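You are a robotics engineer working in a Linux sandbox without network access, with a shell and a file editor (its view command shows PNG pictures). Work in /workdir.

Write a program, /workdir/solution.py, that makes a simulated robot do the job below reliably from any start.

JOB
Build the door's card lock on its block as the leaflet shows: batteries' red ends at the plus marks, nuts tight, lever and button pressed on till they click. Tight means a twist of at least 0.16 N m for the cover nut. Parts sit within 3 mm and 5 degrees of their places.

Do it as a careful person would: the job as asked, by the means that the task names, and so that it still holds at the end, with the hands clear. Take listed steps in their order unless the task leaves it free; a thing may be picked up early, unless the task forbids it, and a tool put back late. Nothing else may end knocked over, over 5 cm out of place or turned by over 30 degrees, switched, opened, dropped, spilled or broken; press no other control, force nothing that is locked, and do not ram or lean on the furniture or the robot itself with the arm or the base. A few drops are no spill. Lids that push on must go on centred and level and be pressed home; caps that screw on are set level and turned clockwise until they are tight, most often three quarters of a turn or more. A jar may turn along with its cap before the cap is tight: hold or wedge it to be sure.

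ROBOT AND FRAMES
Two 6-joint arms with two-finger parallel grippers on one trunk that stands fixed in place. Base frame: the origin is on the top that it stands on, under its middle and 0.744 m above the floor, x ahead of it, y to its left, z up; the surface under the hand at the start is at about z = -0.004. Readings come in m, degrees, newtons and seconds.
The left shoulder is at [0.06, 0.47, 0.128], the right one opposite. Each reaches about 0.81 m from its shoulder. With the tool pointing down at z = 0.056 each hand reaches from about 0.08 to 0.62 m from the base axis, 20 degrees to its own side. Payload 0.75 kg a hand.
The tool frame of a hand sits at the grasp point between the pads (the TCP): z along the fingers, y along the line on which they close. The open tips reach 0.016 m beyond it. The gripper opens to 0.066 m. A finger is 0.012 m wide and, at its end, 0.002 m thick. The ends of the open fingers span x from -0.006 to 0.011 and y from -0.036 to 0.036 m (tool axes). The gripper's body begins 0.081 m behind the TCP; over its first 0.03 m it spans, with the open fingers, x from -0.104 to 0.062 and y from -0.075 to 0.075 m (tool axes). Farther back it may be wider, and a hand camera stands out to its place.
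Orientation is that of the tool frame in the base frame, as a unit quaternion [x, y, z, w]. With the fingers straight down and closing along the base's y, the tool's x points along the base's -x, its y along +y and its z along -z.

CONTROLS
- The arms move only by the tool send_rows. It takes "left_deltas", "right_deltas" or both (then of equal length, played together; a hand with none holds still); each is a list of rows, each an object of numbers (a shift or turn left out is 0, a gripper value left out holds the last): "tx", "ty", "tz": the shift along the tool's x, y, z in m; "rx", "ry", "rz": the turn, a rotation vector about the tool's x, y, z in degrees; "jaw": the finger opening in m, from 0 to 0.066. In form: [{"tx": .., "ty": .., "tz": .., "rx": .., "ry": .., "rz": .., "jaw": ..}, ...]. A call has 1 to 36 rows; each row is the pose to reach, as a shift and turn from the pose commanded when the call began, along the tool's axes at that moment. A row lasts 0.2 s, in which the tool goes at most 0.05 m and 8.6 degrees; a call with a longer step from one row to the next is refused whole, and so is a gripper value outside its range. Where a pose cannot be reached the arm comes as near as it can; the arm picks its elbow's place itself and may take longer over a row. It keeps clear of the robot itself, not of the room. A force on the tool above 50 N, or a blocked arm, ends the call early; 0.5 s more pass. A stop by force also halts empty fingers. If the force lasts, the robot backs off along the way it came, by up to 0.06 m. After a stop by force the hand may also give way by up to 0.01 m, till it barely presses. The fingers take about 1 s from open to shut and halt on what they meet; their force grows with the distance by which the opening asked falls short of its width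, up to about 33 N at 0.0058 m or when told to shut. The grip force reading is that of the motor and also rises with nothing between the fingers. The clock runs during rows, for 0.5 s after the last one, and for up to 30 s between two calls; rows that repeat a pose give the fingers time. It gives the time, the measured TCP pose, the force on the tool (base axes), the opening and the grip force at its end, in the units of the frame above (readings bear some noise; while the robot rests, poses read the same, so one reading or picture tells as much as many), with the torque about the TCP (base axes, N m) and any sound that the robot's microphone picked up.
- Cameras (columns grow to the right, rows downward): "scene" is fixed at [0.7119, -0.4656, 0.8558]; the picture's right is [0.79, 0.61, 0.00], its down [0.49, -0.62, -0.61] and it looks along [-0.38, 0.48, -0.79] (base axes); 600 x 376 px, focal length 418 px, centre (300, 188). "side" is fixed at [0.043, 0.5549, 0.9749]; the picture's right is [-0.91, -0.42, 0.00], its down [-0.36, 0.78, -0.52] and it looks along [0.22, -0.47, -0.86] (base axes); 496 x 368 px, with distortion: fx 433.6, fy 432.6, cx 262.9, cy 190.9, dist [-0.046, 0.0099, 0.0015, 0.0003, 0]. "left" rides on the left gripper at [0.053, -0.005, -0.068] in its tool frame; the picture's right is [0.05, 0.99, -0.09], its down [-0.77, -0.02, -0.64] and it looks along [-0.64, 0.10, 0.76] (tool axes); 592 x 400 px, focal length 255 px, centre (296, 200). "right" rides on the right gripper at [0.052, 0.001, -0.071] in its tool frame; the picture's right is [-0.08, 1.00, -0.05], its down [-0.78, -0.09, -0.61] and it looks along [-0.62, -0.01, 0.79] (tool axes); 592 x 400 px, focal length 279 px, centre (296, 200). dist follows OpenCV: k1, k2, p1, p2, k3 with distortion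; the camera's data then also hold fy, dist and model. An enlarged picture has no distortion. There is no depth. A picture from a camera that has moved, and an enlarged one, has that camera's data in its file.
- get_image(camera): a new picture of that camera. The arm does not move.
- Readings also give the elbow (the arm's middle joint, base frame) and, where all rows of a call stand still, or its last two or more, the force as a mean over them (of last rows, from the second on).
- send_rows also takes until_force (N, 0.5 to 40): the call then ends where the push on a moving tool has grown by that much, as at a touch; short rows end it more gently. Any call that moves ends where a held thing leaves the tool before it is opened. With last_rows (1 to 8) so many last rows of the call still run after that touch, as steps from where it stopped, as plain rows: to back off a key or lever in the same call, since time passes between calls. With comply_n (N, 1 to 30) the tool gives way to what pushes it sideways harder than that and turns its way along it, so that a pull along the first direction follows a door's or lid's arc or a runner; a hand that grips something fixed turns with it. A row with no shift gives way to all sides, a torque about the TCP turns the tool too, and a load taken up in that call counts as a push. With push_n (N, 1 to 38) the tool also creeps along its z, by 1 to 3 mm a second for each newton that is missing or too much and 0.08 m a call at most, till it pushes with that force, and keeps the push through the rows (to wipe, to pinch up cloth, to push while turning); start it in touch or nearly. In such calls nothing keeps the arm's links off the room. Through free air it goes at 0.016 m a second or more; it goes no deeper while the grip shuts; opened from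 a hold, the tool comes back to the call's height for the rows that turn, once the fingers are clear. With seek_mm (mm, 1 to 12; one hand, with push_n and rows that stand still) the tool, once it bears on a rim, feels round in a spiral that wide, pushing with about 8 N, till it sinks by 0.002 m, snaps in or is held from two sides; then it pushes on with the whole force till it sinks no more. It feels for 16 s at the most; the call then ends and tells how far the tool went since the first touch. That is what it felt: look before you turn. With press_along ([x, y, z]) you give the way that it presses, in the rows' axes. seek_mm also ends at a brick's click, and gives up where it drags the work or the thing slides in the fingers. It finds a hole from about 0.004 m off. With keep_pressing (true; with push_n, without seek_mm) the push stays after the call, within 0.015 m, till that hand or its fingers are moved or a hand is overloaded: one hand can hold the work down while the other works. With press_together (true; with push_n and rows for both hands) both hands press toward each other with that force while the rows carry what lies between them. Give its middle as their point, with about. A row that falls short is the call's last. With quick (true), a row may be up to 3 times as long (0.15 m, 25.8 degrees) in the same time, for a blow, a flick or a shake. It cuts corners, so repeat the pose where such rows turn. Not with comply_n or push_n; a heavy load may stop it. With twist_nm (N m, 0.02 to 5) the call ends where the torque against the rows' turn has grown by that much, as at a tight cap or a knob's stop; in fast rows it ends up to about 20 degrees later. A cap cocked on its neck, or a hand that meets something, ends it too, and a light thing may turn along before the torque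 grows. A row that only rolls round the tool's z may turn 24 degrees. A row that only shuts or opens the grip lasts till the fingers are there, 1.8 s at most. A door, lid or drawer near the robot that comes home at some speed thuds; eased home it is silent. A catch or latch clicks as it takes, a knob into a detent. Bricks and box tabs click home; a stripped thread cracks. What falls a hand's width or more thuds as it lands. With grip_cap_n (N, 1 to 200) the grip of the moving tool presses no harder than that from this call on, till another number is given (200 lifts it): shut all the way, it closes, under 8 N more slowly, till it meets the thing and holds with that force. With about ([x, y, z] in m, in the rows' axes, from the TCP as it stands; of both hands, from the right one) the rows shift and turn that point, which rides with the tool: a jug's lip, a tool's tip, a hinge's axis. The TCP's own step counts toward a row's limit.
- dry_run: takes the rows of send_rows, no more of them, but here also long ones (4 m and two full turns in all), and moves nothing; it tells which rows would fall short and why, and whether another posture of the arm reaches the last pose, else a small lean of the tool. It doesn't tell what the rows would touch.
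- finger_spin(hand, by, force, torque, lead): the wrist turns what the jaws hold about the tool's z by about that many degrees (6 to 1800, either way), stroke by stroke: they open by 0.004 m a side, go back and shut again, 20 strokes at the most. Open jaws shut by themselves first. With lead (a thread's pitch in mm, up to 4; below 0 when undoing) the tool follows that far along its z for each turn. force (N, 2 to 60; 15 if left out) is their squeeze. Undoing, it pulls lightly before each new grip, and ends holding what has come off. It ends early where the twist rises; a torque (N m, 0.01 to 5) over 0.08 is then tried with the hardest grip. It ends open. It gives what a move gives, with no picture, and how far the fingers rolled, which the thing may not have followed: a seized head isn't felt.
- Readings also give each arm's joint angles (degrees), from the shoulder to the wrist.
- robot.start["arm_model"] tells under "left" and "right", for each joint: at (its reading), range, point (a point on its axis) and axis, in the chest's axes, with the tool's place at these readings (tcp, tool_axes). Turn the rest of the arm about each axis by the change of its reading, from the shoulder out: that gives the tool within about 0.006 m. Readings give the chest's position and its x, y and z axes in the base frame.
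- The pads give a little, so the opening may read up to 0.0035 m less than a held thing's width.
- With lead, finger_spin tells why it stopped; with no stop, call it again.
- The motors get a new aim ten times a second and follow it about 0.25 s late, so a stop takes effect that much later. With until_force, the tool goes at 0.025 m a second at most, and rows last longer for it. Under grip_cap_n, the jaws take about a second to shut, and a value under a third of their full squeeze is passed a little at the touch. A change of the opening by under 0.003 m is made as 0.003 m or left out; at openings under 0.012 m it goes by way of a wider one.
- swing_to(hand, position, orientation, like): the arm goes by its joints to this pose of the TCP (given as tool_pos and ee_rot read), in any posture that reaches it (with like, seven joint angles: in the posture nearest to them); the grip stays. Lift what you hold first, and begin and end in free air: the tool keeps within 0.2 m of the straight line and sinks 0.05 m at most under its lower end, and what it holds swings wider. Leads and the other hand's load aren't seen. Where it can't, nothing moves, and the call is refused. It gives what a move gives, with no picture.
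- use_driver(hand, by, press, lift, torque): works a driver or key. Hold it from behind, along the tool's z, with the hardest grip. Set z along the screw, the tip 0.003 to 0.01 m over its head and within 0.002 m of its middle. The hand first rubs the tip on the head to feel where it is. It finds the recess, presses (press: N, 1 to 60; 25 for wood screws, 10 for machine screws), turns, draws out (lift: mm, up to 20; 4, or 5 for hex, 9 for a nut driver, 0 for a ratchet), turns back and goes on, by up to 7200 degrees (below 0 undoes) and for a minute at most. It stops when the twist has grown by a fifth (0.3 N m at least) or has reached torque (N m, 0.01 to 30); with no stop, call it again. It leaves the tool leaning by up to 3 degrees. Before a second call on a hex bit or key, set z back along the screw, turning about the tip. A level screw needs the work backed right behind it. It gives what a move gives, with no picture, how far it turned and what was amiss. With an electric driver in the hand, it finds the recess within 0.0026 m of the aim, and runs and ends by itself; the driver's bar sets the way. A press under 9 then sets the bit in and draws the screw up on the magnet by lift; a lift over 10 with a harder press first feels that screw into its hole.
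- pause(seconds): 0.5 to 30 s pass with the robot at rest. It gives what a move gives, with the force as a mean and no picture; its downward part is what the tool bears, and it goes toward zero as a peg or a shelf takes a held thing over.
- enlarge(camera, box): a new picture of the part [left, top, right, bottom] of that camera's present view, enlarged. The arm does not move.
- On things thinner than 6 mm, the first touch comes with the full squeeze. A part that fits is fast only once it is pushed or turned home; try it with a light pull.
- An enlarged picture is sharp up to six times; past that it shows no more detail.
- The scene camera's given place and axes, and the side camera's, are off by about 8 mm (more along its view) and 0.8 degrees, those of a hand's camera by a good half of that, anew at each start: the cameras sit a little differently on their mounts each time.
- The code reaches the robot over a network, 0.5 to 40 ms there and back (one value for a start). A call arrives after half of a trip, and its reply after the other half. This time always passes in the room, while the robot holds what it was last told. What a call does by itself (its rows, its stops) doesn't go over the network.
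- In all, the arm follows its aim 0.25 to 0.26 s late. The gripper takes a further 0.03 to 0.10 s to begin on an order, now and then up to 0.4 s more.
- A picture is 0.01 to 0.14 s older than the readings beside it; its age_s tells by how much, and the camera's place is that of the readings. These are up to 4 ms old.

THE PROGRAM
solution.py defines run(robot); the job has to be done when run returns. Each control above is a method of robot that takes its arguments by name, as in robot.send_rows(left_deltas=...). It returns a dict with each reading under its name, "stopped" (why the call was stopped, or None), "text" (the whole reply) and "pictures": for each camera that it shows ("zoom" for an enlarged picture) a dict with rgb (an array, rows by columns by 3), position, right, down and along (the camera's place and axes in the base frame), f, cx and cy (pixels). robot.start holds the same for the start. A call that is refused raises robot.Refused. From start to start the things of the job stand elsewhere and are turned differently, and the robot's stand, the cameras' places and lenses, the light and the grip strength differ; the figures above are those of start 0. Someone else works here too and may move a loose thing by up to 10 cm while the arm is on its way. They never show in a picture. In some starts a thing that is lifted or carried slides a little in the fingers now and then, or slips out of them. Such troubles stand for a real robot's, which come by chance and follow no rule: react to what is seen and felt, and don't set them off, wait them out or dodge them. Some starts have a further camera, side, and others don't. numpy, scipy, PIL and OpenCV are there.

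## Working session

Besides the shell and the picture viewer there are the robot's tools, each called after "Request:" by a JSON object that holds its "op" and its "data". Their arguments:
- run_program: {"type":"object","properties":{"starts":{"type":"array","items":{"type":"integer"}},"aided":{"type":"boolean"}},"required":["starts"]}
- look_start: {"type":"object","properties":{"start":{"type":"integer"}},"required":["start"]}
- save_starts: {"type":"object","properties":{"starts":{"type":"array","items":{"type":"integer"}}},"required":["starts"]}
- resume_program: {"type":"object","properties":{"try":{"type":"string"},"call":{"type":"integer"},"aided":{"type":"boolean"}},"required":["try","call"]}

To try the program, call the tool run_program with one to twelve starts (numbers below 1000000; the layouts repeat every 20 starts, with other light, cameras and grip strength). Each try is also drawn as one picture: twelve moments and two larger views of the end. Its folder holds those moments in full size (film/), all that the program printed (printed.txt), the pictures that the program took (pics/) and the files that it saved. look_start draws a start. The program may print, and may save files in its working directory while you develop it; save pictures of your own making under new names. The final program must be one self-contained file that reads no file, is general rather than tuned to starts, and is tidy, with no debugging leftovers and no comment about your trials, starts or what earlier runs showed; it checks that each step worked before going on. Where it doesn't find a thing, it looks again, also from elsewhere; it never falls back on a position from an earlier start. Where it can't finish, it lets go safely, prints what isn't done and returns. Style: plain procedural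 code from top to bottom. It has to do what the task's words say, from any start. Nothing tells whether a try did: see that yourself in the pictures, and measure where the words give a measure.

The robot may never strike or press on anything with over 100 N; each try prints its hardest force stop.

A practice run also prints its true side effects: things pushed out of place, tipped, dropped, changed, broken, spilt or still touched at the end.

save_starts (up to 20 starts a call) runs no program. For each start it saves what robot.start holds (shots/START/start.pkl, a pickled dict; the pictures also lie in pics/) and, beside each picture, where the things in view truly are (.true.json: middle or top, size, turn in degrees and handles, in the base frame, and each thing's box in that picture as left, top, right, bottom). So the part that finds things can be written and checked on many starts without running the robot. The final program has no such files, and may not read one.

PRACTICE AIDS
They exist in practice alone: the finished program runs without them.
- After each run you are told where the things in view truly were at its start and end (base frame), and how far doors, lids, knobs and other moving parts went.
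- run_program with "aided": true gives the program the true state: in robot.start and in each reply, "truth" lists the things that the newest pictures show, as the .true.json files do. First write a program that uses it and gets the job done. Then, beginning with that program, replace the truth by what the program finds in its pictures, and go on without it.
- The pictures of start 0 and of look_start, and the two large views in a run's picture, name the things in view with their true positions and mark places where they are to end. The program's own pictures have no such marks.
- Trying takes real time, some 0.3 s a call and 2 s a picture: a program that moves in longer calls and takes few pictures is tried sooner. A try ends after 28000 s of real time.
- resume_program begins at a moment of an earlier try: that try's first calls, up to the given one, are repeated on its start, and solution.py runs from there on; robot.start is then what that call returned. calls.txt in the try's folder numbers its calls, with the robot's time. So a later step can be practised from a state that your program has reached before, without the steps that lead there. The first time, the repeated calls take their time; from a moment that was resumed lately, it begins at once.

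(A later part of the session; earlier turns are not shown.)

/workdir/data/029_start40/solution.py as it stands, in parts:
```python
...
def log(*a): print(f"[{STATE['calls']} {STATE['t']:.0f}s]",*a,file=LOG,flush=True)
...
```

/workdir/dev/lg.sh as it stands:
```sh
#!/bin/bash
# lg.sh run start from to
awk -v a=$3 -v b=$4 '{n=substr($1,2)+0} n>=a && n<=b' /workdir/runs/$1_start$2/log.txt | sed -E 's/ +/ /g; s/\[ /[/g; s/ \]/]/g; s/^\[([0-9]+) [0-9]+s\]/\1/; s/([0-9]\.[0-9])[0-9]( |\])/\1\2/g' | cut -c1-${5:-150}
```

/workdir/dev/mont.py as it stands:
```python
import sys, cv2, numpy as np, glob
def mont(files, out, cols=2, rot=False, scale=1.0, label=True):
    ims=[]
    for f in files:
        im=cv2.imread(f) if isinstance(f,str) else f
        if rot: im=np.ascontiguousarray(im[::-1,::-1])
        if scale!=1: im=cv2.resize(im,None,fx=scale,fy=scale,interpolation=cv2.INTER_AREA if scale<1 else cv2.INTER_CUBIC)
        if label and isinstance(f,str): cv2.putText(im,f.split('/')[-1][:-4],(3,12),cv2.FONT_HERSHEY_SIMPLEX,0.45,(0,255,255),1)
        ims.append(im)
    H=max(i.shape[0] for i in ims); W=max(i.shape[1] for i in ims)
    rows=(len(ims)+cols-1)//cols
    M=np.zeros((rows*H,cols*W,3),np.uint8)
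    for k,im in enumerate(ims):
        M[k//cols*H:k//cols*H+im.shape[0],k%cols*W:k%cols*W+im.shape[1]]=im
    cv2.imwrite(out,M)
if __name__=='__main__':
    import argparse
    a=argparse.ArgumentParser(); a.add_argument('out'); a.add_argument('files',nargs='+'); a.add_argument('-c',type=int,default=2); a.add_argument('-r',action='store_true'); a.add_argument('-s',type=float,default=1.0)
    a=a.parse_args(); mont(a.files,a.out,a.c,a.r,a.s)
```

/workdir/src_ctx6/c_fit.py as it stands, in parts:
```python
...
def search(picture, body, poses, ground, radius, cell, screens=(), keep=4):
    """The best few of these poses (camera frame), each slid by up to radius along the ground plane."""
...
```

View /workdir/v/a.png

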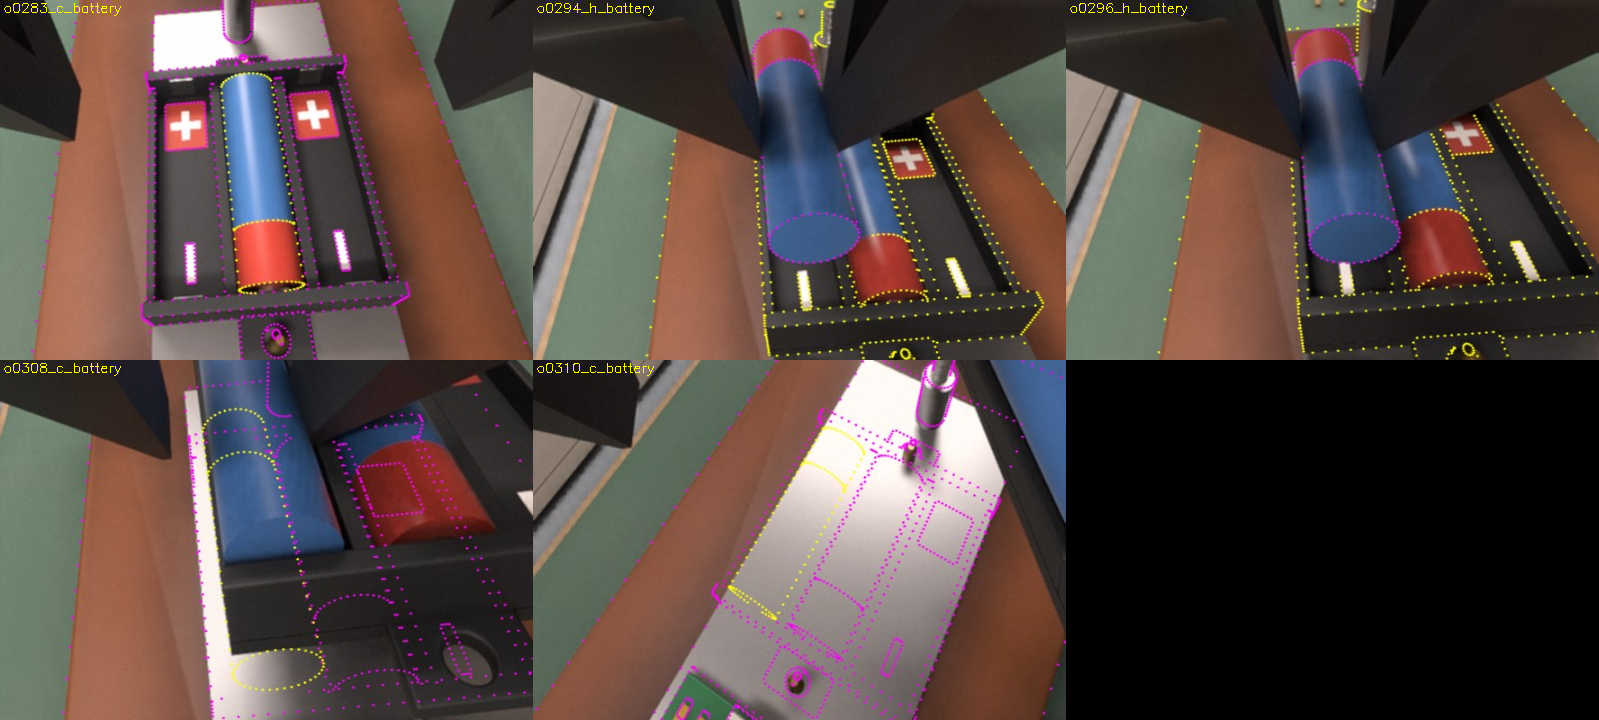

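```bash
cd /workdir && cat > dev/b1.py <<'E'
import re,sys,glob
for d in sys.argv[1:]:
    cur=None; out=[]
    for l in open(d+'/log.txt'):
        m=re.search(r'STEP (\d+) (\w+)',l)
        if m:
            if out: print(d[-2:],cur,' '.join(out))
            cur=m.group(1) if m.group(2)=='battery' else None; out=[]
        if not cur: continue
        nums=lambda s:[float(x) for x in re.findall(r'-?\d+\.?\d*',s)]
        if 'plan' in l and 'tilt' in l: out.append('t'+re.search(r'tilt (-?\d+)',l).group(1))
        if 'feel' in l:
            e=nums(l.split('err')[1]); out.append('f(%.1f,%.0f)'%(e[2],e[8]))
        if 'PRESS' in l:
            e=nums(l.split('PRESS')[1]); out.append('P(%.1f,%.0f)'%(e[3],e[9]))
        if 'SEATED' in l:
            e=nums(l.split('off')[1]); out.append('S[%.1f %.0f]'%(e[2],e[4]))
E
python3 dev/b1.py runs/032_* runs/033_*
```

```text
60 7 t-8 f(-0.2,-6) f(0.9,6) f(3.9,10) P(2.8,12) P(-0.2,16) f(3.5,-3) S[3.6 -0] f(2.5,12) P(3.1,18) P(-0.6,25) f(2.3,-5) S[-0.1 -0]
60 8 t8 f(3.2,-5) f(2.0,5) f(3.2,9) P(2.4,12) P(1.9,17) P(1.3,28) P(0.9,36) f(-2.3,-3) S[6.3 -0] f(4.3,8) P(4.0,18) P(-0.7,21) f(-1.4,-2) S[1.1 -0]
60 9 t0 f(-1.4,-5) f(1.9,2) f(1.9,8) P(1.6,7) P(-0.7,17) f(-2.6,-4) S[3.9 -0] f(1.5,8) P(-0.5,14) f(-2.2,-5) S[-0.1 -0]
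61 7 t-8 f(-0.5,-5) f(-0.2,6) f(2.8,1) P(0.4,7) f(1.3,-4) S[3.4 -0] f(2.4,6) P(-1.1,14) f(-0.5,-5) S[0.0 -0]
61 8 t-16 f(0.4,-5)
61 8 t-16 f(1.2,-5) f(1.6,3) f(3.5,5) P(1.7,7) P(1.2,17) P(0.8,25) f(3.2,-4) S[4.9 0] f(6.0,8) P(0.9,12) P(-1.5,22) f(2.1,-4) S[-0.1 -0]
61 9 t8 f(0.1,-5) f(3.3,1) f(3.9,0) P(-0.7,6) f(0.1,-4) S[3.5 -0] f(1.9,6) P(-1.2,18) f(1.3,-5) S[0.1 -0]
62 7 t0 f(-0.1,-6) f(1.7,5) f(4.2,7) P(1.9,8) P(-0.3,15) f(0.3,-5) S[3.5 -0] f(1.7,10) P(-1.3,16) f(-0.0,-6) S[-0.0 -0]
62 8 t-32 f(-1.3,-5) f(1.5,1) f(3.8,6) P(1.8,6) P(1.3,21) P(1.1,29) f(-2.1,-5) S[6.1 -0] f(4.2,4) P(-1.7,12) f(-0.4,-5) S[-0.1 -0]
62 9 t0 f(0.7,-7) f(1.8,6) f(3.4,10) P(2.9,11) P(0.8,18) f(-0.2,-4) S[5.3 -0] f(3.0,11) P(2.4,19) P(-1.8,23) f(-0.4,-5) S[-0.1 -0]
64 7 t-8 f(-0.1,-6) f(2.2,6) f(4.9,8) P(4.5,8) P(1.8,17) P(1.6,29) P(1.4,43) f(-1.2,-5) S[7.0 -0] f(5.5,12) P(6.3,18) P(1.2,22) P(1.1,33) P(0.3,38) f(1.8,-5) S[4.1 -0] f(-0.2,8) P(0.6,18) P(0.5,30) P(0.2,34) P(-0.1,40) f(-0.2,-6) S[2.6 -0] f(2.8,3) P(-0.4,17) P(0.0,24) P(-0.7,40) f(-2.5,-5) S[-0.1 -0]
64 8 t-8 f(0.4,-6) f(0.7,9) f(3.5,12) P(3.4,12) P(1.2,20) f(-2.1,-5) S[6.2 -0] f(4.2,5) P(4.2,18) P(0.2,25) f(-1.9,-4) S[0.1 -0]
64 9 t0 f(-0.0,-6) f(1.4,7) f(3.9,6) P(2.7,10) P(-0.6,18) f(-0.0,-5) S[3.1 -0] f(2.0,5) P(2.3,16) P(0.8,26) P(-2.3,33) f(-0.0,-5) S[-0.2 -0]
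66 7 t0 f(-0.1,-6) f(0.5,6) f(3.1,8) P(-0.7,7) f(-2.3,-5) S[2.7 -0] f(1.6,9) P(-1.0,14) f(-0.5,-5) S[-0.1 -0]
66 8 t16 f(0.1,-6) f(2.7,2) f(1.6,10) P(1.6,8) P(1.4,22) P(1.1,32) f(0.1,-6) S[10.6 1] S[0.0 0]
66 8 t0 f(-0.8,-5) f(-0.2,-5) f(1.2,6) f(1.2,-4)
66 8 t0 t0 t0 t0 f(-0.9,-5)
67 7 t1 t0 t0 t0 f(-0.6,-5)
67 7 t0 t0 t0 t0 f(0.5,-5)
67 7 t0 t0 t0 t0 f(-0.3,-5)
68 7 t0 f(-1.4,-6) f(1.3,5) f(3.5,8) P(1.8,10) P(-0.9,17) f(1.8,-4) S[4.4 -1] f(1.5,10) P(-0.5,14) f(0.6,-3) S[0.1 -0]
68 8 t0 f(0.8,-5) f(1.2,6) f(2.9,8) P(1.6,12) P(-0.7,19) f(-1.4,-4) S[3.5 -0] f(1.4,11) P(-0.7,14) f(-0.0,-4) S[0.0 0]
68 9 t0 f(-0.6,-5) f(1.8,3) f(2.0,9) P(1.8,9) P(-1.3,15) f(0.1,-4) S[2.3 -0] f(0.7,7) P(-1.5,12) f(1.8,-5) S[-0.1 0]
69 7 t-24 f(-1.3,-6) f(1.6,5) f(4.2,7) P(3.1,12) P(1.7,20) P(1.6,25) P(1.4,34) f(-0.4,-5) S[5.5 -0] f(4.0,10) P(3.5,19) P(-0.4,26) f(-1.1,-6) S[-0.0 -0]
69 8 t0 t0 t0 t0 f(1.3,-6)
69 8 t0 t0 t0 t0 f(2.7,-5)
69 8 t0 t0 t0 t0 f(1.3,-6)
70 7 t-8 f(-2.4,-6) f(1.1,6) f(3.7,8) P(1.2,10) P(0.0,16) f(0.7,-5) S[3.8 -0] f(2.5,9) P(-0.8,19) f(-1.1,-5) S[-0.1 -0]
70 8 t16 f(0.1,-6) f(2.3,3) f(3.0,6) P(0.6,8) f(-0.4,-4) S[4.6 -0] f(3.2,8) P(-0.6,17) f(-2.7,-5) S[-0.1 -0]
70 9 t0 f(-1.6,-5) f(1.4,4) f(2.9,8) P(1.0,6) f(0.5,-5) S[4.6 -0] f(2.9,8) P(-1.4,14) f(0.1,-4) S[-0.1 -0]
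71 7 t-8 f(-0.1,-5) f(1.8,4) f(4.7,1) P(3.5,8) P(0.3,16) f(1.7,-4) S[3.4 -1] f(0.0,10) P(0.8,16) P(-3.9,25) f(0.5,-5) S[-0.0 0]
71 8 t8 f(-0.6,-5) f(2.0,1) f(3.3,3) P(2.4,11) P(-2.1,16) f(4.4,-3) S[1.4 0] f(0.3,6) P(-0.2,15) f(0.1,-5) S[0.8 1]
71 9 t-8 f(0.1,-5) f(1.9,5) f(4.0,8) P(2.8,8) P(0.8,16) f(-0.7,-6) S[4.5 -1] f(1.7,9) P(0.1,14) f(-2.0,-5) S[1.5 -1]
72 7 t0 f(-0.3,-6) f(1.2,10) f(3.9,13) P(2.7,11) P(2.2,20) P(0.6,26) f(-0.7,-4) S[5.2 -0] f(3.4,8) P(3.9,22) P(3.6,26) P(-0.7,34) f(-0.2,-6) S[0.0 0]
72 8 t-16 f(0.3,-5) f(1.7,6) f(3.9,10) P(2.6,10) P(1.0,18) f(0.1,-5) S[6.0 -0] f(3.3,12) P(3.5,23) P(-0.3,24) f(0.2,-4) S[1.8 -0] f(-0.5,3) P(0.0,18) P(-0.8,26) P(-0.8,38) P(-0.1,44) f(1.2,-4) S[0.0 -0]
72 9 t40 f(0.3,-5) f(1.5,6) f(4.0,9) P(2.6,15) P(2.4,21) P(2.2,30) P(1.8,43) f(-2.3,-5) S[6.4 -0] f(4.1,11) P(4.5,19) P(2.9,29) P(-0.3,32) f(-1.8,-5) S[0.9 -1]
73 7 t-8 f(-1.5,-6) f(2.9,-1) f(3.5,9) P(3.5,9) P(-0.0,16) f(-2.4,-5) S[3.8 -0] f(2.7,4) P(3.3,17) P(-0.9,22) f(2.5,-5) S[0.0 -0]
73 8 t-8 f(-0.3,-5) f(1.0,7) f(4.0,6) P(1.1,7) f(-1.0,-5) S[5.5 1] f(2.5,10) P(-0.9,12) f(1.0,-4) S[0.1 -0]
73 9 t0 f(0.4,-5) f(1.5,3) f(4.3,6) P(1.5,14) P(-2.0,16) f(-1.8,-5) S[2.8 1] f(0.8,3) P(0.4,16) f(-1.0,-5) S[1.3 -0]
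74 7 t0 f(0.1,-6) f(1.5,5) f(2.4,7) P(-0.5,6) f(-0.3,-4) S[2.9 1] f(1.3,6) P(-0.9,13) f(-0.2,-5) S[0.4 1]
74 8 t-32 f(0.1,-5) f(1.4,4) f(4.1,5) P(1.8,7) P(1.3,16) P(0.6,32) f(0.5,-6) S[5.9 0] f(2.4,8) P(-1.1,16) f(1.0,-3) S[0.1 0]
74 9 t-8 f(0.3,-6) f(1.0,5) f(3.1,7) P(0.5,8) f(1.1,-6) S[4.4 1] f(2.7,7) P(-1.0,13) f(1.0,-6) S[-0.0 -0]
75 7 t16 f(0.8,-5) f(1.1,5) f(2.6,6) P(0.6,6) f(0.8,-6) S[4.7 0] f(1.6,6) P(-0.7,16) f(-1.0,-6) S[-0.1 0]
75 8 t0 f(-2.6,-5) f(1.2,4) f(2.9,3) P(0.2,6) f(-1.9,-5) S[4.7 1] f(1.3,6) P(-1.1,12) f(-0.0,-4) S[-0.0 0]
75 9 t0 f(-0.4,-5) f(0.2,4) f(2.9,5) P(0.1,6) f(2.8,-4) S[3.1 -1] f(2.6,6) P(-0.6,18) f(0.4,-5) S[-0.1 -0]
76 7 t1 t0 t0 t0 f(0.9,-4)
76 7 t0 t0 t0 t0 f(1.2,-5)
76 7 t0 t0 t0 t0 f(-1.2,-6)
77 7 t0 f(0.7,-6) f(0.6,5) f(1.0,5) P(-0.2,3) f(-0.6,-5) S[3.4 -0] f(1.1,5) P(-1.4,13) f(0.1,-5) S[-0.0 0]
77 8 t-16 f(-0.1,-5) f(1.6,4) f(3.7,6) P(2.2,8) P(1.9,16) P(1.5,26) P(1.3,34) f(1.8,-5) S[5.4 1] f(2.3,5) P(-1.6,13) f(-1.2,-6) S[0.0 0]
77 9 t0 t0 t0 t0 f(1.1,-2)
77 9 t0 t0 t0 t0 f(-0.6,-4)
77 9 t0 t0 t0 t0 f(0.5,-2)
```

```bash
cd /workdir && dev/lg.sh 033 71 385 425 190 | grep -v "twist"; echo; dev/lg.sh 033 73 530 612 190 | grep -v "twist\|glide"; echo;  dev/lg.sh 033 68 536 575 190 | grep -v "twist\|glide"
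```

```text
385 glide err [-0.6 -0.4 -2.5 0.0 0.0 -0.1] F [3.7 -3.6 1.3] z 108.5
386 feel err [0.8 0.0 1.6 -0.1 -0.1 -0.1] F [0.2 -1.7 2.7] z 99.0
387 feel err [0.8 0.1 1.7 -0.1 -0.1 -0.1] F [-0.5 0.8 2.] z 98.6
388 PRESS 18.5 err [0.4 -0.4 0.6 -0.0 -0.1 -0.2] F [1.6 -2. 26.5]
389 relax moved [-0. -0.0 0.0 -0.0 0.0 -0.] F [-1.5 2.6 -1.]
391 feel err [-1.4 1.4 -6.5 0.6 0.6 -0.1] F [-0.5 1.6 -3.7] z 104.9
392 glide err [0.0 2.5 -6.8 0.7 0.1 -0.2] F [-8.3 7.8 -3.6] z 156.1
393 lock share 0.52/0.5 trim [0.4 0.3 -0.3 -0.0 -0.0 0.0]
393 SEATED cover share 0.82/0.8 score 0.8 off [-0.5 0.1 0.1 -0.0 0.1 -0.2] False
393 STEP 11 nut cpu 76
393 plan nut right w 20.0 tilt 0 direct q [37. 5. 126. -5. 50. 43.] cpu 0.2
394 travel left err [2.2 -2.2 -0.7 0.0 0.6 0.0] q [12. -22. 116. 2. 88. -9.] took 6
395 travel right err [-1.7 -2.1 -0.5 0.0 0.2 -0.1] q [37. -0. 122. -4. 60. 43.] took 3
396 measure nut True share 0.6 moved [1.4 0.8 -0.6 3.6 0.7 0.0] tilt 0.0 rest -0.6
397 glide err [0.8 -0.6 -0.4 -0.0 0.0 -0.0] F [0.9 0.7 3.2] z 45.7
398 measure nut True share 0.5 moved [0.6 -0.1 0.1 0.0 -0. -0.] tilt 0.0 rest -0.5
399 glide err [-0.1 0.5 0.4 0.0 0.0 0.1] F [1. 0.8 3.9] z 24.8
401 feel err [-0.7 -0.4 -0.3 -0.3 0.1 0.0] F [1.2 0.1 -6.2] z 36.2
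402 glide err [-0.7 -0.9 0.0 -0.0 -0.2 0.0] F [0.1 1.1 -5.2] z 72.5
403 held share 0.67/0.6 open 18.7 moved [0.2 0.0 -0.1 -0.5 0.4 0.5]
405 travel right err [-0.1 1.9 0.0 -0.1 -0.0 0.0] q [49. 37. 53. 0. 89. -124.] took 9
406 held share 0.66/0.6 open 18.7 moved [0.0 -0. -0.0 0.0 0.1 0.0]
406 lock share 0.72/0.7 trim [-0.5 0.0 0.1 -0.3 -0.0 -0.0]
407 glide err [0.2 -0.0 -1.0 0.1 -0.0 0.0] F [10. 12.8 1.5] z 116.7
408 held share 0.66/0.6 open 18.7 moved [0.0 -0. -0.0 -0.0 0.0 -0.0]
408 lock share 0.71/0.0 trim [0.2 0.1 0.0 -0.0 -0. 0.0]
409 glide err [0.4 -0.1 1.0 0.1 -0.1 -0.0] F [10.3 12.1 0.9] z 115.5
410 glide err [-0.1 -0.8 -1.0 -0.1 0.1 -0.] F [-3.8 -4.5 -0.6] z 111.0
411 feel err [-0.0 0.0 2.3 -0.0 0.0 0.0] F [1.1 1.3 2.7] z 106.0
414 stroke end q6 161 nut in tool [3.0 -0.3 19.3] open 18.7 F [9.8 11.7 -0.2] [0.0 0.0]
417 nut share 0.1 [135.9 -0.1 34.6]
417 TROUBLE the nut is not on its stud ['do_step', 'tighten', 'reach_back']
419 feel err [0.3 -1.4 -3.6 -0.2 0.2 0.0] F [-5.7 -7.3 -3.7] z 147.2
419 STEP 11 nut cpu 79
419 plan nut right w 20.0 tilt 0 direct q [49. 37. 58. -0. 84. -138.] cpu 0.1
420 travel right err [0.3 -1.2 -0.5 -0.0 0.1 -0.1] q [49. 37. 49. -0. 94. -138.] took 3
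421 measure nut False share 0.5 moved [0. 0. 0. 0. 0. 0.] tilt 0.0 rest 80.7
421 TROUBLE the nut is not where it was ['do_step', 'bring', 'take_hold']
421 STEP 11 nut cpu 79
422 travel right err [-0.2 0.0 0.4 0.1 0.1 0.1] q [60. 23. 59. -10. 98. 57.] took 8
425 travel right err [0.0 -0.1 1.2 0.0 -0.1 0.0] q [48. 6. 83. -5. 79. -3.] took 3

530 feel err [-0.4 0.1 1.7 -0.1 -0.0 0.1] F [1.2 4.1 12.] z 27.3
531 relax moved [0.1 0.4 0.0 0.1 -0.0 0.] F [2.1 7.2 4.]
533 feel err [-0. -0.4 -0.5 0.0 -0.0 -0.0] F [0.2 0.7 -5.9] z 40.8
534 plan nut left w 20.0 tilt 0 direct q [70. 36. 76. 0. 68. 76.] cpu 0.0
535 travel right err [-1.2 -0.3 -1.3 -0.1 0.1 0.0] q [13. -24. 117. -3. 88. -6.] took 6
536 travel left err [-0.8 -0.7 2.2 -0.4 -0.3 -0.1] q [70. 32. 72. -0. 75. 76.] took 6
537 measure nut False share 0.0 moved [0. 0. 0. 0. 0. 0.] tilt 0.0 rest 0.0
537 TROUBLE the nut is not where it was ['do_step', 'bring', 'take_hold']
539 feel err [-0.3 0.1 -2.6 0.5 0.2 0.1] F [1.1 -1.2 -4.8] z 119.9
539 STEP 12 nut cpu 67
540 travel left err [1.3 -0.0 0.6 0.0 0.1 -0.0] q [72. 31. 43. 4. 105. 71.] took 3
542 FOUND 1 views cpu 0 nut 0.3 [284 25 18] t87
542 plan nut left w 20.0 tilt 48 ('via', array([0.24, 0. , 0.0])) q [80. 39. 78. -40. 73. -67.] cpu 2.7
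543 travel left err [-0.7 1.3 -0.9 0.1 -0.1 0.0] q [80. 35. 76. -39. 78. -72.] took 10
544 measure nut True share 0.4 moved [-13.8 -2.3 0.3 -0.0 -0.0 -178.3] tilt 87.0 rest 0.1
544 plan nut left w 20.0 tilt 88 ('via', array([0.24, 0.01, 0.0])) q [64. 34. 77. -1. 68. 83.] cpu 5.9
546 travel left err [0.0 -1.4 0.4 0.1 -0.0 -0.3] q [64. 31. 72. -1. 75. 83.] took 15
547 measure nut True share 0.4 moved [12.6 3.8 -1.4 4.1 1.5 179.0] tilt 84.1 rest -1.3
547 plan nut left w 20.0 tilt -40 ('via', array([0.24, 0. , 0.0])) q [81. 40. 78. -45. 76. 116.] cpu 2.7
548 travel left err [-1.5 0.7 -1.2 -0.3 0.4 0.3] q [81. 36. 76. -43. 80. 111.] took 7
549 measure nut True share 0.3 moved [-14.8 -5.6 2.5 -8.0 -3.0 -179.4] tilt 89.6 rest 1.1
549 plan nut left w 20.0 tilt 88 ('via', array([0.24, 0.01, 0.0])) q [63. 34. 77. 2. 68. 81.] cpu 6.2
550 travel left err [1.0 1.3 1.0 -0. -0.1 -0.3] q [63. 31. 73. 2. 75. 80.] took 11
551 measure nut True share 0.3 moved [1.7 1.0 -0.8 -0. 0.0 -0.1] tilt 89.6 rest 0.3
553 measure nut True share 0.4 moved [-0.2 0.0 -1.3 -1.5 4.2 -0.1] tilt 94.1 rest -2.1
556 feel err [0.5 -0.4 -4.1 0.2 -0. 0.0] F [3.2 -4.5 -4.3] z 37.2
558 held share 0.36/0.3 open 17.6 moved [-0.0 -0.0 0.0 0.0 0.2 0.0]
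559 travel left err [0.5 -2.0 0.0 -0.0 -0.3 -0.0] q [71. 35. 69. -1. 76. -28.] took 6
560 held share 0.35/0.3 open 17.6 moved [0.0 0.0 -0.0 0.0 0.0 0.2]
562 feel err [-0.0 0.0 0.8 -0.0 0.1 -0.2] F [0.1 1. 4.] z 30.6
563 relax moved [0.1 0. -0. -0. 0. 0.] F [0.4 -3. 0.2]
565 feel err [0.0 0.5 -0.9 0.2 0.2 -0.0] F [0.6 -4.6 -4.5] z 43.6
566 plan nut right w 20.0 tilt 56 ('via', array([0.24, 0. , 0.0])) q [65. 20. 111. 30. 21. 135.] cpu 1.1
567 travel left err [-0.3 0.9 2.1 -0.0 -0.1 0.1] q [13. -24. 116. 0. 86. -9.] took 7
568 travel right err [1.8 2. 1.9 0.4 -0.4 0.1] q [65. 14. 108. 21. 28. 144.] took 6
569 measure nut True share 0.4 moved [-2.2 -14.3 0.2 0.0 0.6 -178.9] tilt 89.6 rest 0.3
569 plan nut left w 20.0 tilt -48 ('via', array([0.24, 0. , 0.0])) q [61. 21. 113. 67. 24. -94.] cpu 1.5
570 travel right err [0.1 -0.6 -0.6 0.0 0.3 -0.6] q [13. -23. 117. -2. 88. -6.] took 8
571 travel left err [0.4 0.3 -1.1 0.1 -0.0 0.0] q [61. 15. 111. 52. 28. -78.] took 5
572 measure nut True share 0.5 moved [0.9 0.5 -0.5 2.3 -0.2 -0.4] tilt 87.2 rest -0.1
574 measure nut True share 0.3 moved [1.1 13.7 0.0 -0.4 -3.7 178.7] tilt 89.6 rest -0.2
574 TROUBLE the nut has moved ['do_step', 'bring', 'take_hold']
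576 feel err [0.2 -0.1 -1.4 0.4 0.1 0.1] F [-0.1 -0.7 -5.4] z 92.7
576 STEP 12 nut cpu 90
576 plan nut right w 20.0 tilt 56 ('via', array([0.24, 0. , 0.0])) q [66. 20. 111. 28. 21. 137.] cpu 1.1
577 travel left err [-0.0 -0.0 0.5 0.0 0.0 -0.1] q [13. -24. 117. 0. 86. -9.] took 6
578 travel right err [-0.3 0.7 2.2 0.3 -0.2 0.3] q [66. 14. 108. 20. 28. 146.] took 6
579 measure nut True share 0.3 moved [-1.1 -0.0 -2.2 0.0 -0. 1.2] tilt 89.7 rest -2.4
581 measure nut True share 0.3 moved [-0.3 0.2 0.2 -0.0 0. 0.2] tilt 89.6 rest -2.1
584 feel err [-1.9 0.7 -0.0 0.0 0.6 -0.1] F [0. 1.8 -6.9] z 36.2
586 held share 0.52/0.5 open 17.6 moved [0.8 0.3 -0.1 -0.1 2.7 0.5]
588 travel right err [-1. -0.7 -0.0 -0.0 -0.5 0.4] q [59. 18. 113. 69. 31. -99.] took 10
589 held share 0.51/0.5 open 17.6 moved [0.1 -0.0 -0.2 0.3 0.1 -0.1]
591 feel err [0.5 1.1 3.5 0.3 0.2 -0.1] F [0.4 -0.9 6.4] z 32.7
592 relax moved [0.1 -0. -0.1 -0.0 0.2 -0.2] F [-1.4 -1.1 -0.7]
594 feel err [-0.6 0.9 2.2 -0.0 0.4 0.1] F [0.6 2. -5.1] z 48.5
595 plan nut left w 20.0 tilt 0 direct q [70. 36. 75. 0. 68. -13.] cpu 0.0
596 travel right err [0.7 -0.2 -1.4 0.3 -0.3 -0.3] q [12. -24. 117. -2. 87. -6.] took 6
597 travel left err [0.8 1.4 -0.7 -0.1 0.0 -0.0] q [70. 33. 71. 0. 75. -14.] took 6
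598 measure nut True share 0.5 moved [2.5 -1.5 3.3 -0.0 0.0 0.] tilt 0.0 rest 3.3
600 measure nut True share 0.4 moved [-0.0 0.0 0.0 0. 0. -0.] tilt 0.0 rest 3.3
606 feel err [1.6 -3.1 1.6 -0.7 -0.3 -0.0] F [1. -3. -4.7] z 43.7
608 held share 0.22/0.2 open 17.6 moved [0. 0. 0. 0. 0. 0.]
608 TROUBLE the nut can't be made out in the fingers ['do_step', 'bring', 'lift_off', 'measure_held']
610 feel err [0.3 0.5 0.7 0. -0. 0.0] F [0.7 -1. -5.7] z 125.4
611 travel left err [-0.6 -0.6 -1.0 0.0 -0.0 -0.1] q [70. 34. 72. -0. 73. -28.] took 2
612 held share 0.17/0.2 open 17.6 moved [0. 0. 0. 0. 0. 0.]

537 measure nut True share 0.5 moved [0.4 0.3 -0.0 0. 0. 0.] tilt 0.0 rest 0.3
540 feel err [-1.1 -1.2 -2.3 -0.4 0.2 0.0] F [1.4 1. -6.2] z 31.9
542 held share 0.22/0.2 open 18.7 moved [0. 0. 0. 0. 0. 0.]
542 TROUBLE the nut can't be made out in the fingers ['do_step', 'bring', 'lift_off', 'measure_held']
544 feel err [-0.8 -0.1 0.5 0.2 -0. 0.1] F [0.7 1.2 -4.3] z 113.8
545 travel right err [-0.2 0.1 -4.1 -0.3 0.2 0.0] q [71. 34. 74. -5. 71. 144.] took 4
546 held share 0.29/0.3 open 18.7 moved [0.1 -0.0 -0.1 0.3 -0.0 -0.0]
548 feel err [0. 0.7 2. 0.2 -0.2 0.0] F [0.3 1.1 2.] z 22.2
549 relax moved [0.0 1.0 -0.2 0.0 -0.0 0.0] F [2.8 8.7 -1.]
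551 feel err [0.1 0.2 2.1 0.4 -0.2 0.0] F [0.7 1.7 -4.] z 38.3
552 STEP 12 nut cpu 65
552 plan nut left w 20.0 tilt 0 direct q [70. 37. 75. 0. 67. -9.] cpu 0.0
553 travel right err [1.4 0.2 3.3 0.0 -0.2 0.3] q [14. -23. 116. -5. 86. -10.] took 6
554 travel left err [-0.6 -1.2 3.3 -0.3 -0.1 -0.4] q [70. 33. 71. 0. 74. -10.] took 6
555 measure nut True share 0.6 moved [1.3 2.8 -0.1 0.0 -0.0 0.] tilt 0.0 rest -0.1
557 measure nut True share 0.6 moved [0.1 -0.0 0.1 0.0 0. 0.] tilt 0.0 rest 0.0
560 feel err [-0.5 2.1 -5.6 0.5 0.5 0.1] F [1.1 -2.3 -5.8] z 29.5
562 held share 0.33/0.3 open 18.7 moved [-0.4 -0.3 0.2 0.8 -0.2 -0.3]
563 travel left err [0.0 0.4 -0.0 -0.1 -0.2 0.0] q [42. 18. 85. -1. 75. -22.] took 5
564 held share 0.33/0.3 open 18.7 moved [-0.0 0.0 -0.0 -0.0 -0.1 0.0]
564 lock share 0.65/0.6 trim [0.3 -0.3 -0.5 0.0 -0.0 -0.1]
566 held share 0.34/0.3 open 18.7 moved [-0.0 -0.0 0.0 0.0 -0.1 -0.]
566 lock share 0.69/0.0 trim [0.1 0.1 -0.0 0. -0. -0.0]
569 feel err [0.0 -0.7 1.1 0.1 -0.4 0.0] F [3. -2.2 2.5] z 103.5
571 stroke end q6 -163 nut in tool [2.8 -0.2 18.5] open 18.7 F [-4. 2.4 -1.7] [0.0 0.0 0.0 0.1 0.2 0.0]
```

```bash
cd /workdir && rm -f v/a.png; d=runs/033_start71; e=runs/033_start73; f=runs/033_start68; python3 dev/mont.py v/a.png $d/o0408_h_nut.jpg $d/o0417_n.jpg $d/o0421_m_nut.jpg $f/o0537_m_nut.jpg $f/o0542_h_nut.jpg $f/o0562_h_nut.jpg $e/o0598_m_nut.jpg $e/o0600_m_nut.jpg $e/o0608_h_nut.jpg -c 3 -s 0.85; dev/lg.sh 033 73 505 531 190; dev/lg.sh 033 73 600 606 190
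```

```text
505 glide err [0.0 -0. 0.1 -0.1 -0. -0.0] F [-4.4 -5.8 -0.6] z 103.1
506 relax moved [-0.1 -0.2 -0.7 -0.0 -0.0 -0.0] F [7.4 7.5 1.7]
506 nut share 0.6 [135.1 0.5 28.6]
511 twist 0.343 q6 -147.9 [408.3 -99.2 102.5] open 18.8 F [-4.1 -6.2 0.1]
513 feel err [-1.4 0.6 -1.3 -0.2 0.2 -0.0] F [0.7 1.3 -5.2] z 141.4
514 lock share 0.68/0.6 trim [-0.6 -0.2 -0.2 0.1 0.0 0.1]
514 SEATED nut share 0.61/0.6 score 0.5 off [-0.2 -0.1 -0.1 0.1 0.0 -0.] False
514 STEP 12 nut cpu 65
514 plan nut right w 20.0 tilt 0 ('via', array([0.24, 0. , 0.0])) q [50. 3. 127. -2. 51. -56.] cpu 0.2
515 travel right err [0.8 0.8 0.8 -0.2 -0.0 -0.1] q [50. -2. 123. -3. 60. -56.] took 6
516 measure nut True share 0.6 moved [-1.3 0.5 0.5 -0.0 0.1 -0.] tilt 0.0 rest 0.6
517 glide err [-0.8 -0.6 -0.8 -0.0 -0.0 -0.2] F [0.5 0.2 4.6] z 49.0
518 measure nut True share 0.6 moved [0.0 -0.1 0.0 0. 0.0 -0.] tilt 0.0 rest 0.7
519 glide err [-0.5 -0.8 0.6 0.3 0.0 -0.0] F [-0.6 0.8 2.6] z 28.6
520 glide err [-0.0 -1.0 -1.4 -0.0 0.1 -0.1] F [-4.7 -4.3 -0.3] z 26.5
521 glide err [-0.2 1.0 -0.3 -0.3 0.2 0.2] F [-3.5 -4.2 0.8] z 27.6
522 glide err [0.2 0.6 -0.8 -0.3 -0.0 0.4] F [5.6 6.8 -1.3] z 27.1
524 feel err [-0.2 -0.7 -0.8 0.0 0.1 0.1] F [-0.1 1. -5.9] z 38.7
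525 glide err [-0.2 -0.7 -0.7 -0.0 -0.1 0.1] F [0.7 0.7 -5.] z 74.8
526 held share 0.62/0.6 open 18.0 moved [0.1 -0.0 0.1 -0.0 0.1 -0.0]
527 travel right err [-0.2 -0.2 0.2 0.0 0.1 -0.2] q [70. 34. 73. -3. 74. -43.] took 4
528 held share 0.64/0.6 open 18.0 moved [-0. 0.0 0.0 -0.0 0.0 0.]
529 glide err [-0.4 0.2 -0.5 -0.3 0.0 -0.1] F [0.5 2.2 2.5] z 32.5
530 feel err [-0.4 0.1 1.7 -0.1 -0.0 0.1] F [1.2 4.1 12.] z 27.3
531 relax moved [0.1 0.4 0.0 0.1 -0.0 0.] F [2.1 7.2 4.]
600 measure nut True share 0.4 moved [-0.0 0.0 0.0 0. 0. -0.] tilt 0.0 rest 3.3
601 glide err [-1.0 0.1 -0.8 0.2 0.1 0.0] F [-0.3 -0.8 2.8] z 29.8
602 glide err [-0.9 0.2 -0.9 0.1 0.1 0.0] F [3.2 -7.4 -2.8] z 29.7
603 glide err [-0.8 0.2 -0.9 0.1 0.1 0.0] F [0.7 -3.5 -3.5] z 29.7
604 glide err [-0.5 0.4 -0.9 0.2 0.0 0.0] F [2.8 -8.8 -3.] z 29.7
606 feel err [1.6 -3.1 1.6 -0.7 -0.3 -0.0] F [1. -3. -4.7] z 43.7
```

View /workdir/v/a.png

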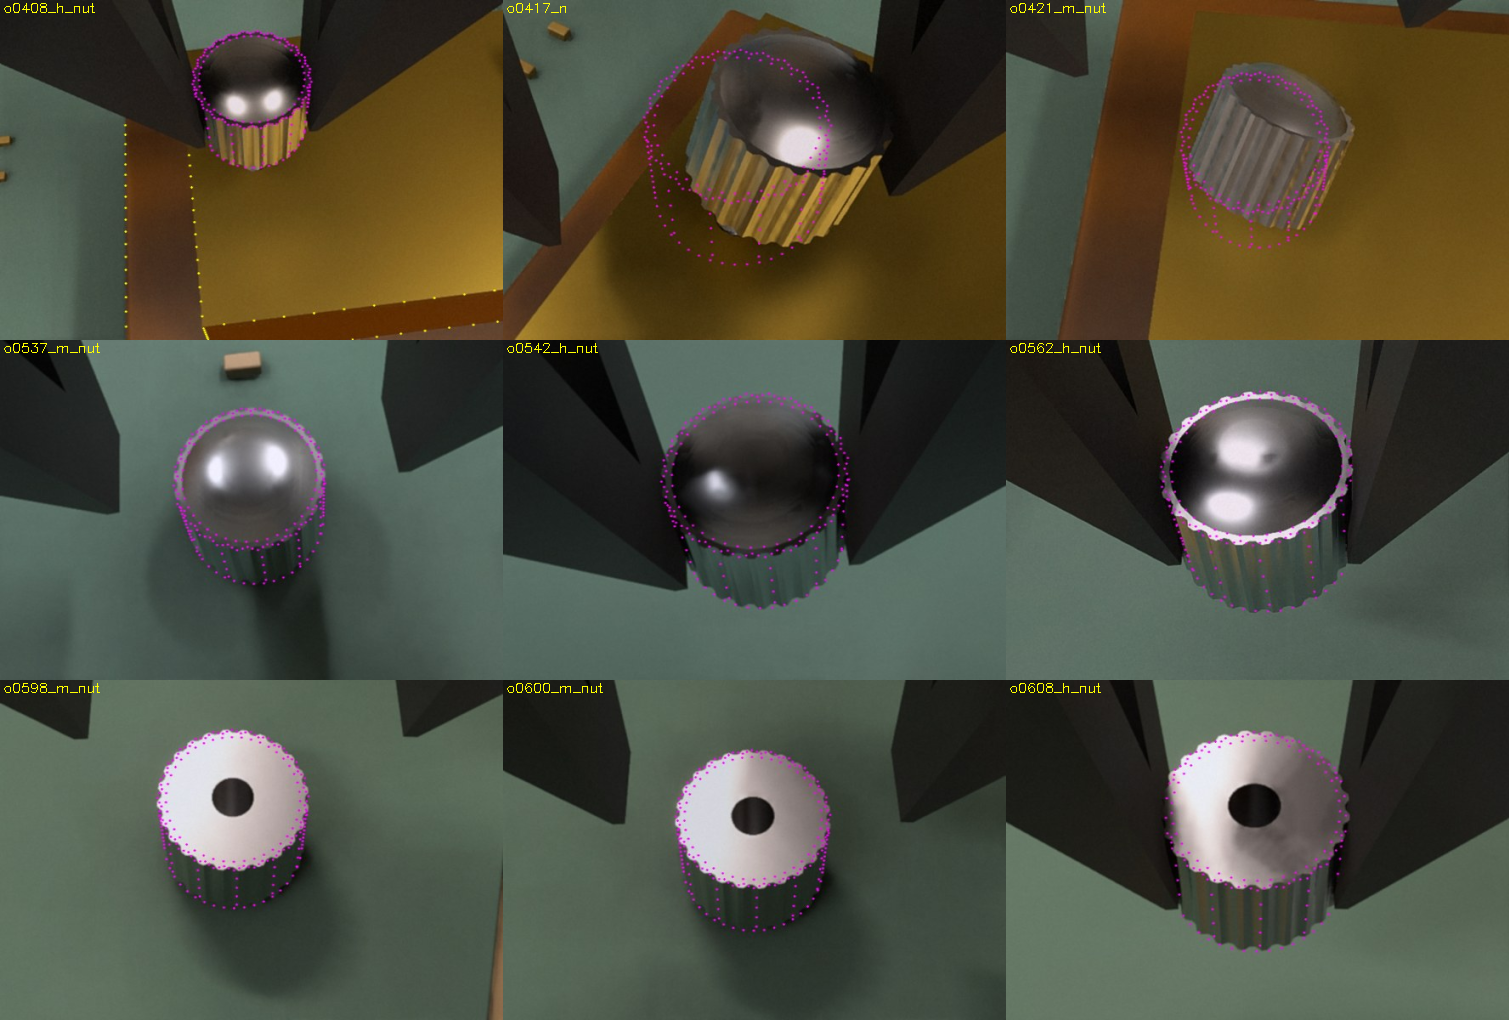

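```bash
cd /workdir && rm -f v/a.png; e=runs/033_start73; python3 dev/mont.py v/a.png $e/o0528_h_nut.jpg $e/o0537_m_nut.jpg $e/o0544_m_nut.jpg $e/o0547_m_nut.jpg $e/o0549_m_nut.jpg $e/o0553_m_nut.jpg $e/o0569_m_nut.jpg $e/o0572_m_nut.jpg $e/o0574_m_nut.jpg $e/o0581_m_nut.jpg $e/o0586_h_nut.jpg $e/o0589_h_nut.jpg -c 4 -s 0.7; cat $e/printed.txt | head -30
```

```text
Once more: the nut is not where it was.
Once more: the nut has moved.
Once more: the nut can't be made out in the fingers.
Stopped because the nut can't be made out in the fingers.  Not fitted: nut, lever, button.
```

View /workdir/v/a.png

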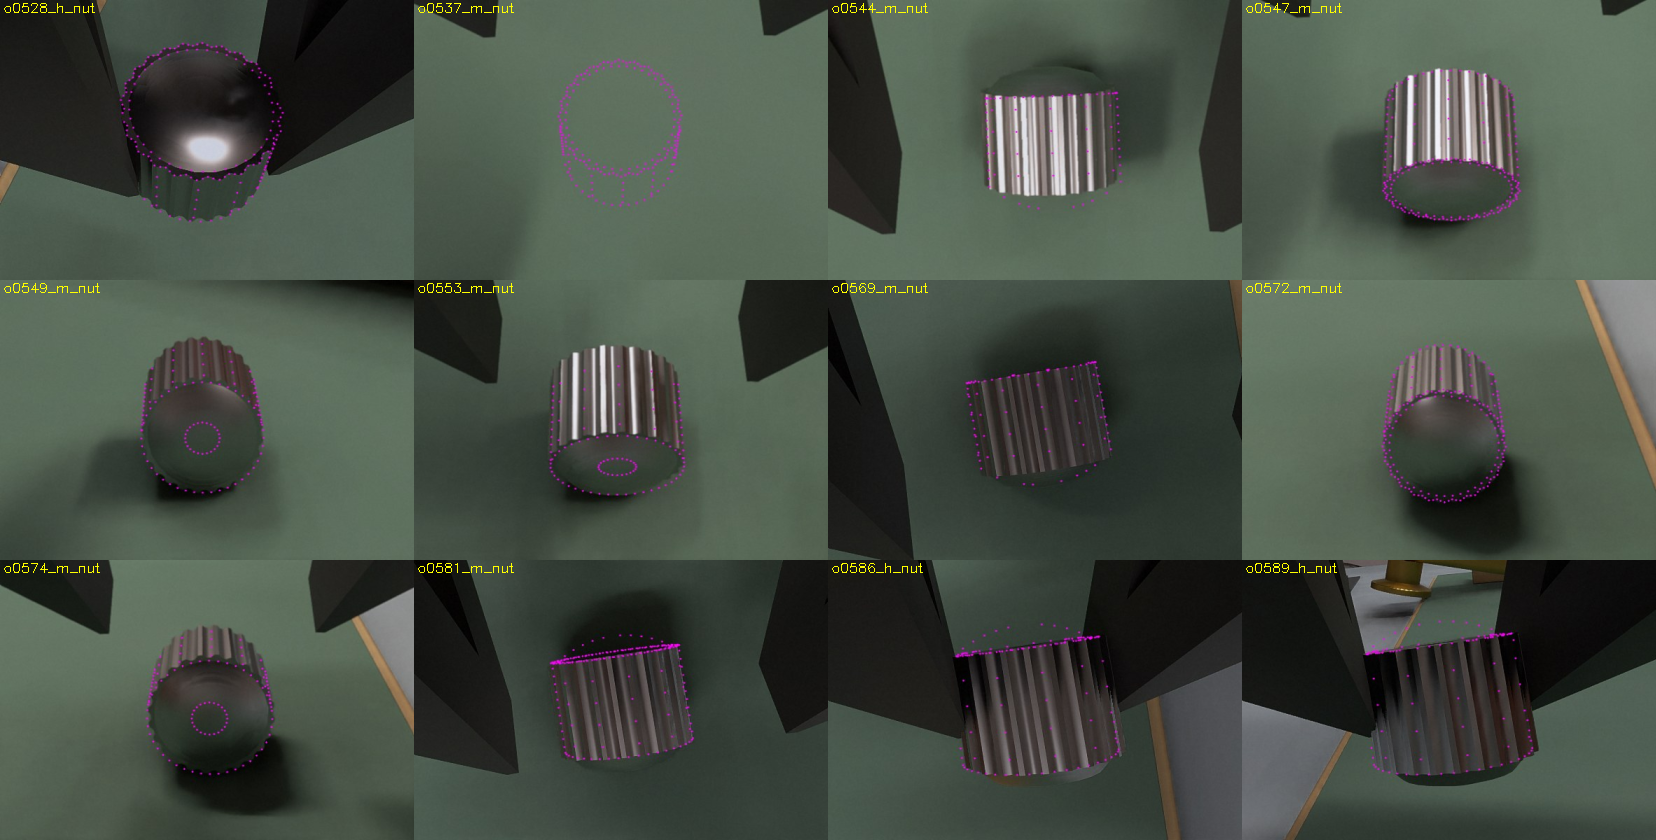

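```bash
cd /workdir && sed -n 528,540p runs/033_start73/calls.txt | cut -c1-150; cat > solution.py <<'E'
def run(robot):
    def show(r):
        for t in (r.get('truth') or []) if isinstance(r.get('truth'),list) else [x for v in r['truth'].values() for x in v]:
            if 'nut' in str(t.get('name','')): print(str(t)[:260])
    r=robot.get_image(camera='right')
    try: show(r)
    except Exception as e: print(e,str(r.get('truth'))[:1500])
E
cat dev/tr.py
```

```text
528 947.0 s enlarge
529 949.1 s send_rows
530 950.9 s send_rows
531 951.6 s send_rows
532 953.3 s send_rows
533 955.4 s send_rows
534 957.4 s send_rows
535 963.0 s send_rows
536 968.5 s send_rows
537 968.5 s enlarge
538 969.7 s send_rows
539 972.4 s send_rows
540 975.0 s send_rows
import json,glob,numpy as np
def truth(st):
    T={}
    for f in glob.glob(f'/workdir/shots/{st}/pics/*.true.json'):
        j=json.load(open(f)); j=j if isinstance(j,list) else j.get('things',j)
        for t in j: T[t['name'],tuple(t['centre'])]=t
    return list(T.values())
if __name__=='__main__':
  for st in range(20):
    T=truth(st); b=[t for t in T+truth(st+20) if t['name']=='lock block']
    s=''
    if b:
        b=b[0]; c=np.array(b['centre'][:2]); y=np.radians(b['yaw']); ex=np.array([np.cos(y),np.sin(y)])
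        d=lambda x,s:np.linalg.norm(c+ex*x-np.array([.06,.47*s]))*1000
        s='stud R %.0f L %.0f spindle %.0f'%(d(.136,-1),d(-.136,1),d(-.055,1))
    print(st,len(T),s,' '.join('%s:%d'%(t['name'].split()[-1],t.get('tilt',0)) for t in T if t.get('tilt',0)>2))
  print(T[0])
```

Request:
{"op": "resume_program", "data": {"try": "033_start73", "call": 534, "aided": true}}

```text
start 73: the program ran to its end; ended at 957 s after 1 calls; force stops 0; side effects: none; picture: runs/035_start73/film.png
truly, at the start (base frame, m): square spindle middle [0.501, 0.265, 0.043], turned -169.0 degrees; spring cassette middle [0.273, 0.42, 0.015], turned 1.0 degrees; clutch wheel middle [0.453, 0.289, 0.015], turned 86.0 degrees; bolt bush middle [0.483, 0.404, 0.016], turned -114.0 degrees; lock motor middle [0.547, 0.274, 0.02], turned 100.0 degrees; reader circuit middle [0.348, 0.428, 0.018], turned 21.0 degrees; battery holder middle [0.432, -0.335, 0.017], turned -163.0 degrees; lock battery middle [0.334, -0.215, 0.016], turned -173.0 degrees; lock battery middle [0.193, -0.134, 0.016], turned 170.0 degrees; lock battery middle [0.241, -0.183, 0.016], turned 85.0 degrees; lock cover middle [0.23, 0.044, 0.03], turned -100.0 degrees; cover nut middle [0.254, -0.241, 0.018], turned -90.0 degrees; cover nut middle [0.285, -0.275, 0.018], turned -106.0 degrees; bolt button middle [0.337, -0.32, 0.021], turned 169.0 degrees; lock lever middle [0.262, 0.331, 0.022], turned 96.0 degrees; lock block middle [0.424, 0.032, 0.052], turned -97.0 degrees
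truly, at the end (base frame, m): square spindle middle [0.43, 0.087, 0.069], turned -8.0 degrees; spring cassette middle [0.43, 0.087, 0.061], turned -7.0 degrees; clutch wheel middle [0.431, 0.088, 0.073], turned -8.0 degrees; bolt bush middle [0.436, 0.134, 0.062], turned 145.0 degrees; lock motor middle [0.426, 0.045, 0.066], turned 83.0 degrees; reader circuit middle [0.421, 0.009, 0.064], turned -97.0 degrees; battery holder middle [0.415, -0.054, 0.063], turned -96.0 degrees; lock battery middle [0.415, -0.054, 0.065], turned 83.0 degrees; lock battery middle [0.397, -0.052, 0.067], turned -97.0 degrees; lock battery middle [0.432, -0.057, 0.065], turned -97.0 degrees; lock cover middle [0.425, 0.032, 0.074], turned -96.0 degrees; cover nut middle [0.26, 0.017, 0.02], turned -14.0 degrees; cover nut middle [0.409, -0.103, 0.093], turned -23.0 degrees; bolt button middle [0.337, -0.32, 0.021], turned 169.0 degrees; lock lever middle [0.262, 0.331, 0.022], turned 96.0 degrees; door lock work board middle [0.365, 0.039, 0.015], turned -97.0 degrees
{'name': 'cover nut', 'centre': [0.26, 0.017, 0.02], 'size': [0.02, 0.02, 0.017], 'yaw': -14.0, 'tilt': 153, 'foot_top_z': [0.007, 0.033]}
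{'name': 'cover nut', 'centre': [0.409, -0.103, 0.093], 'size': [0.02, 0.02, 0.017], 'yaw': -23.0, 'tilt': 0, 'foot_top_z': [0.084, 0.101]}
```

```bash
cd /workdir && cat > solution.py <<'E'
def run(robot):
    def show(r,tag):
        for t in r['truth']:
            if 'nut' in t['name'] and t['centre'][0]<0.35: print(tag,t['centre'],t['tilt'],t['yaw'])
    show(robot.enlarge(camera='right',box=[150,50,450,250]),'held')
    r=robot.send_rows(right_deltas=[{'jaw':0.025}]*2,grip_cap_n=200); print(r['right_tool_pos'],r['right_opening'],r['right_force'])
    show(robot.enlarge(camera='right',box=[150,50,450,250]),'open')
    for k in range(6):
        r=robot.send_rows(right_deltas=[{'tz':-0.004}]*2); print(r['right_tool_pos'],r['right_opening'],r['right_force'])
        show(robot.enlarge(camera='right',box=[150,50,450,250]),'up')
E
```

```text
(no output)
```

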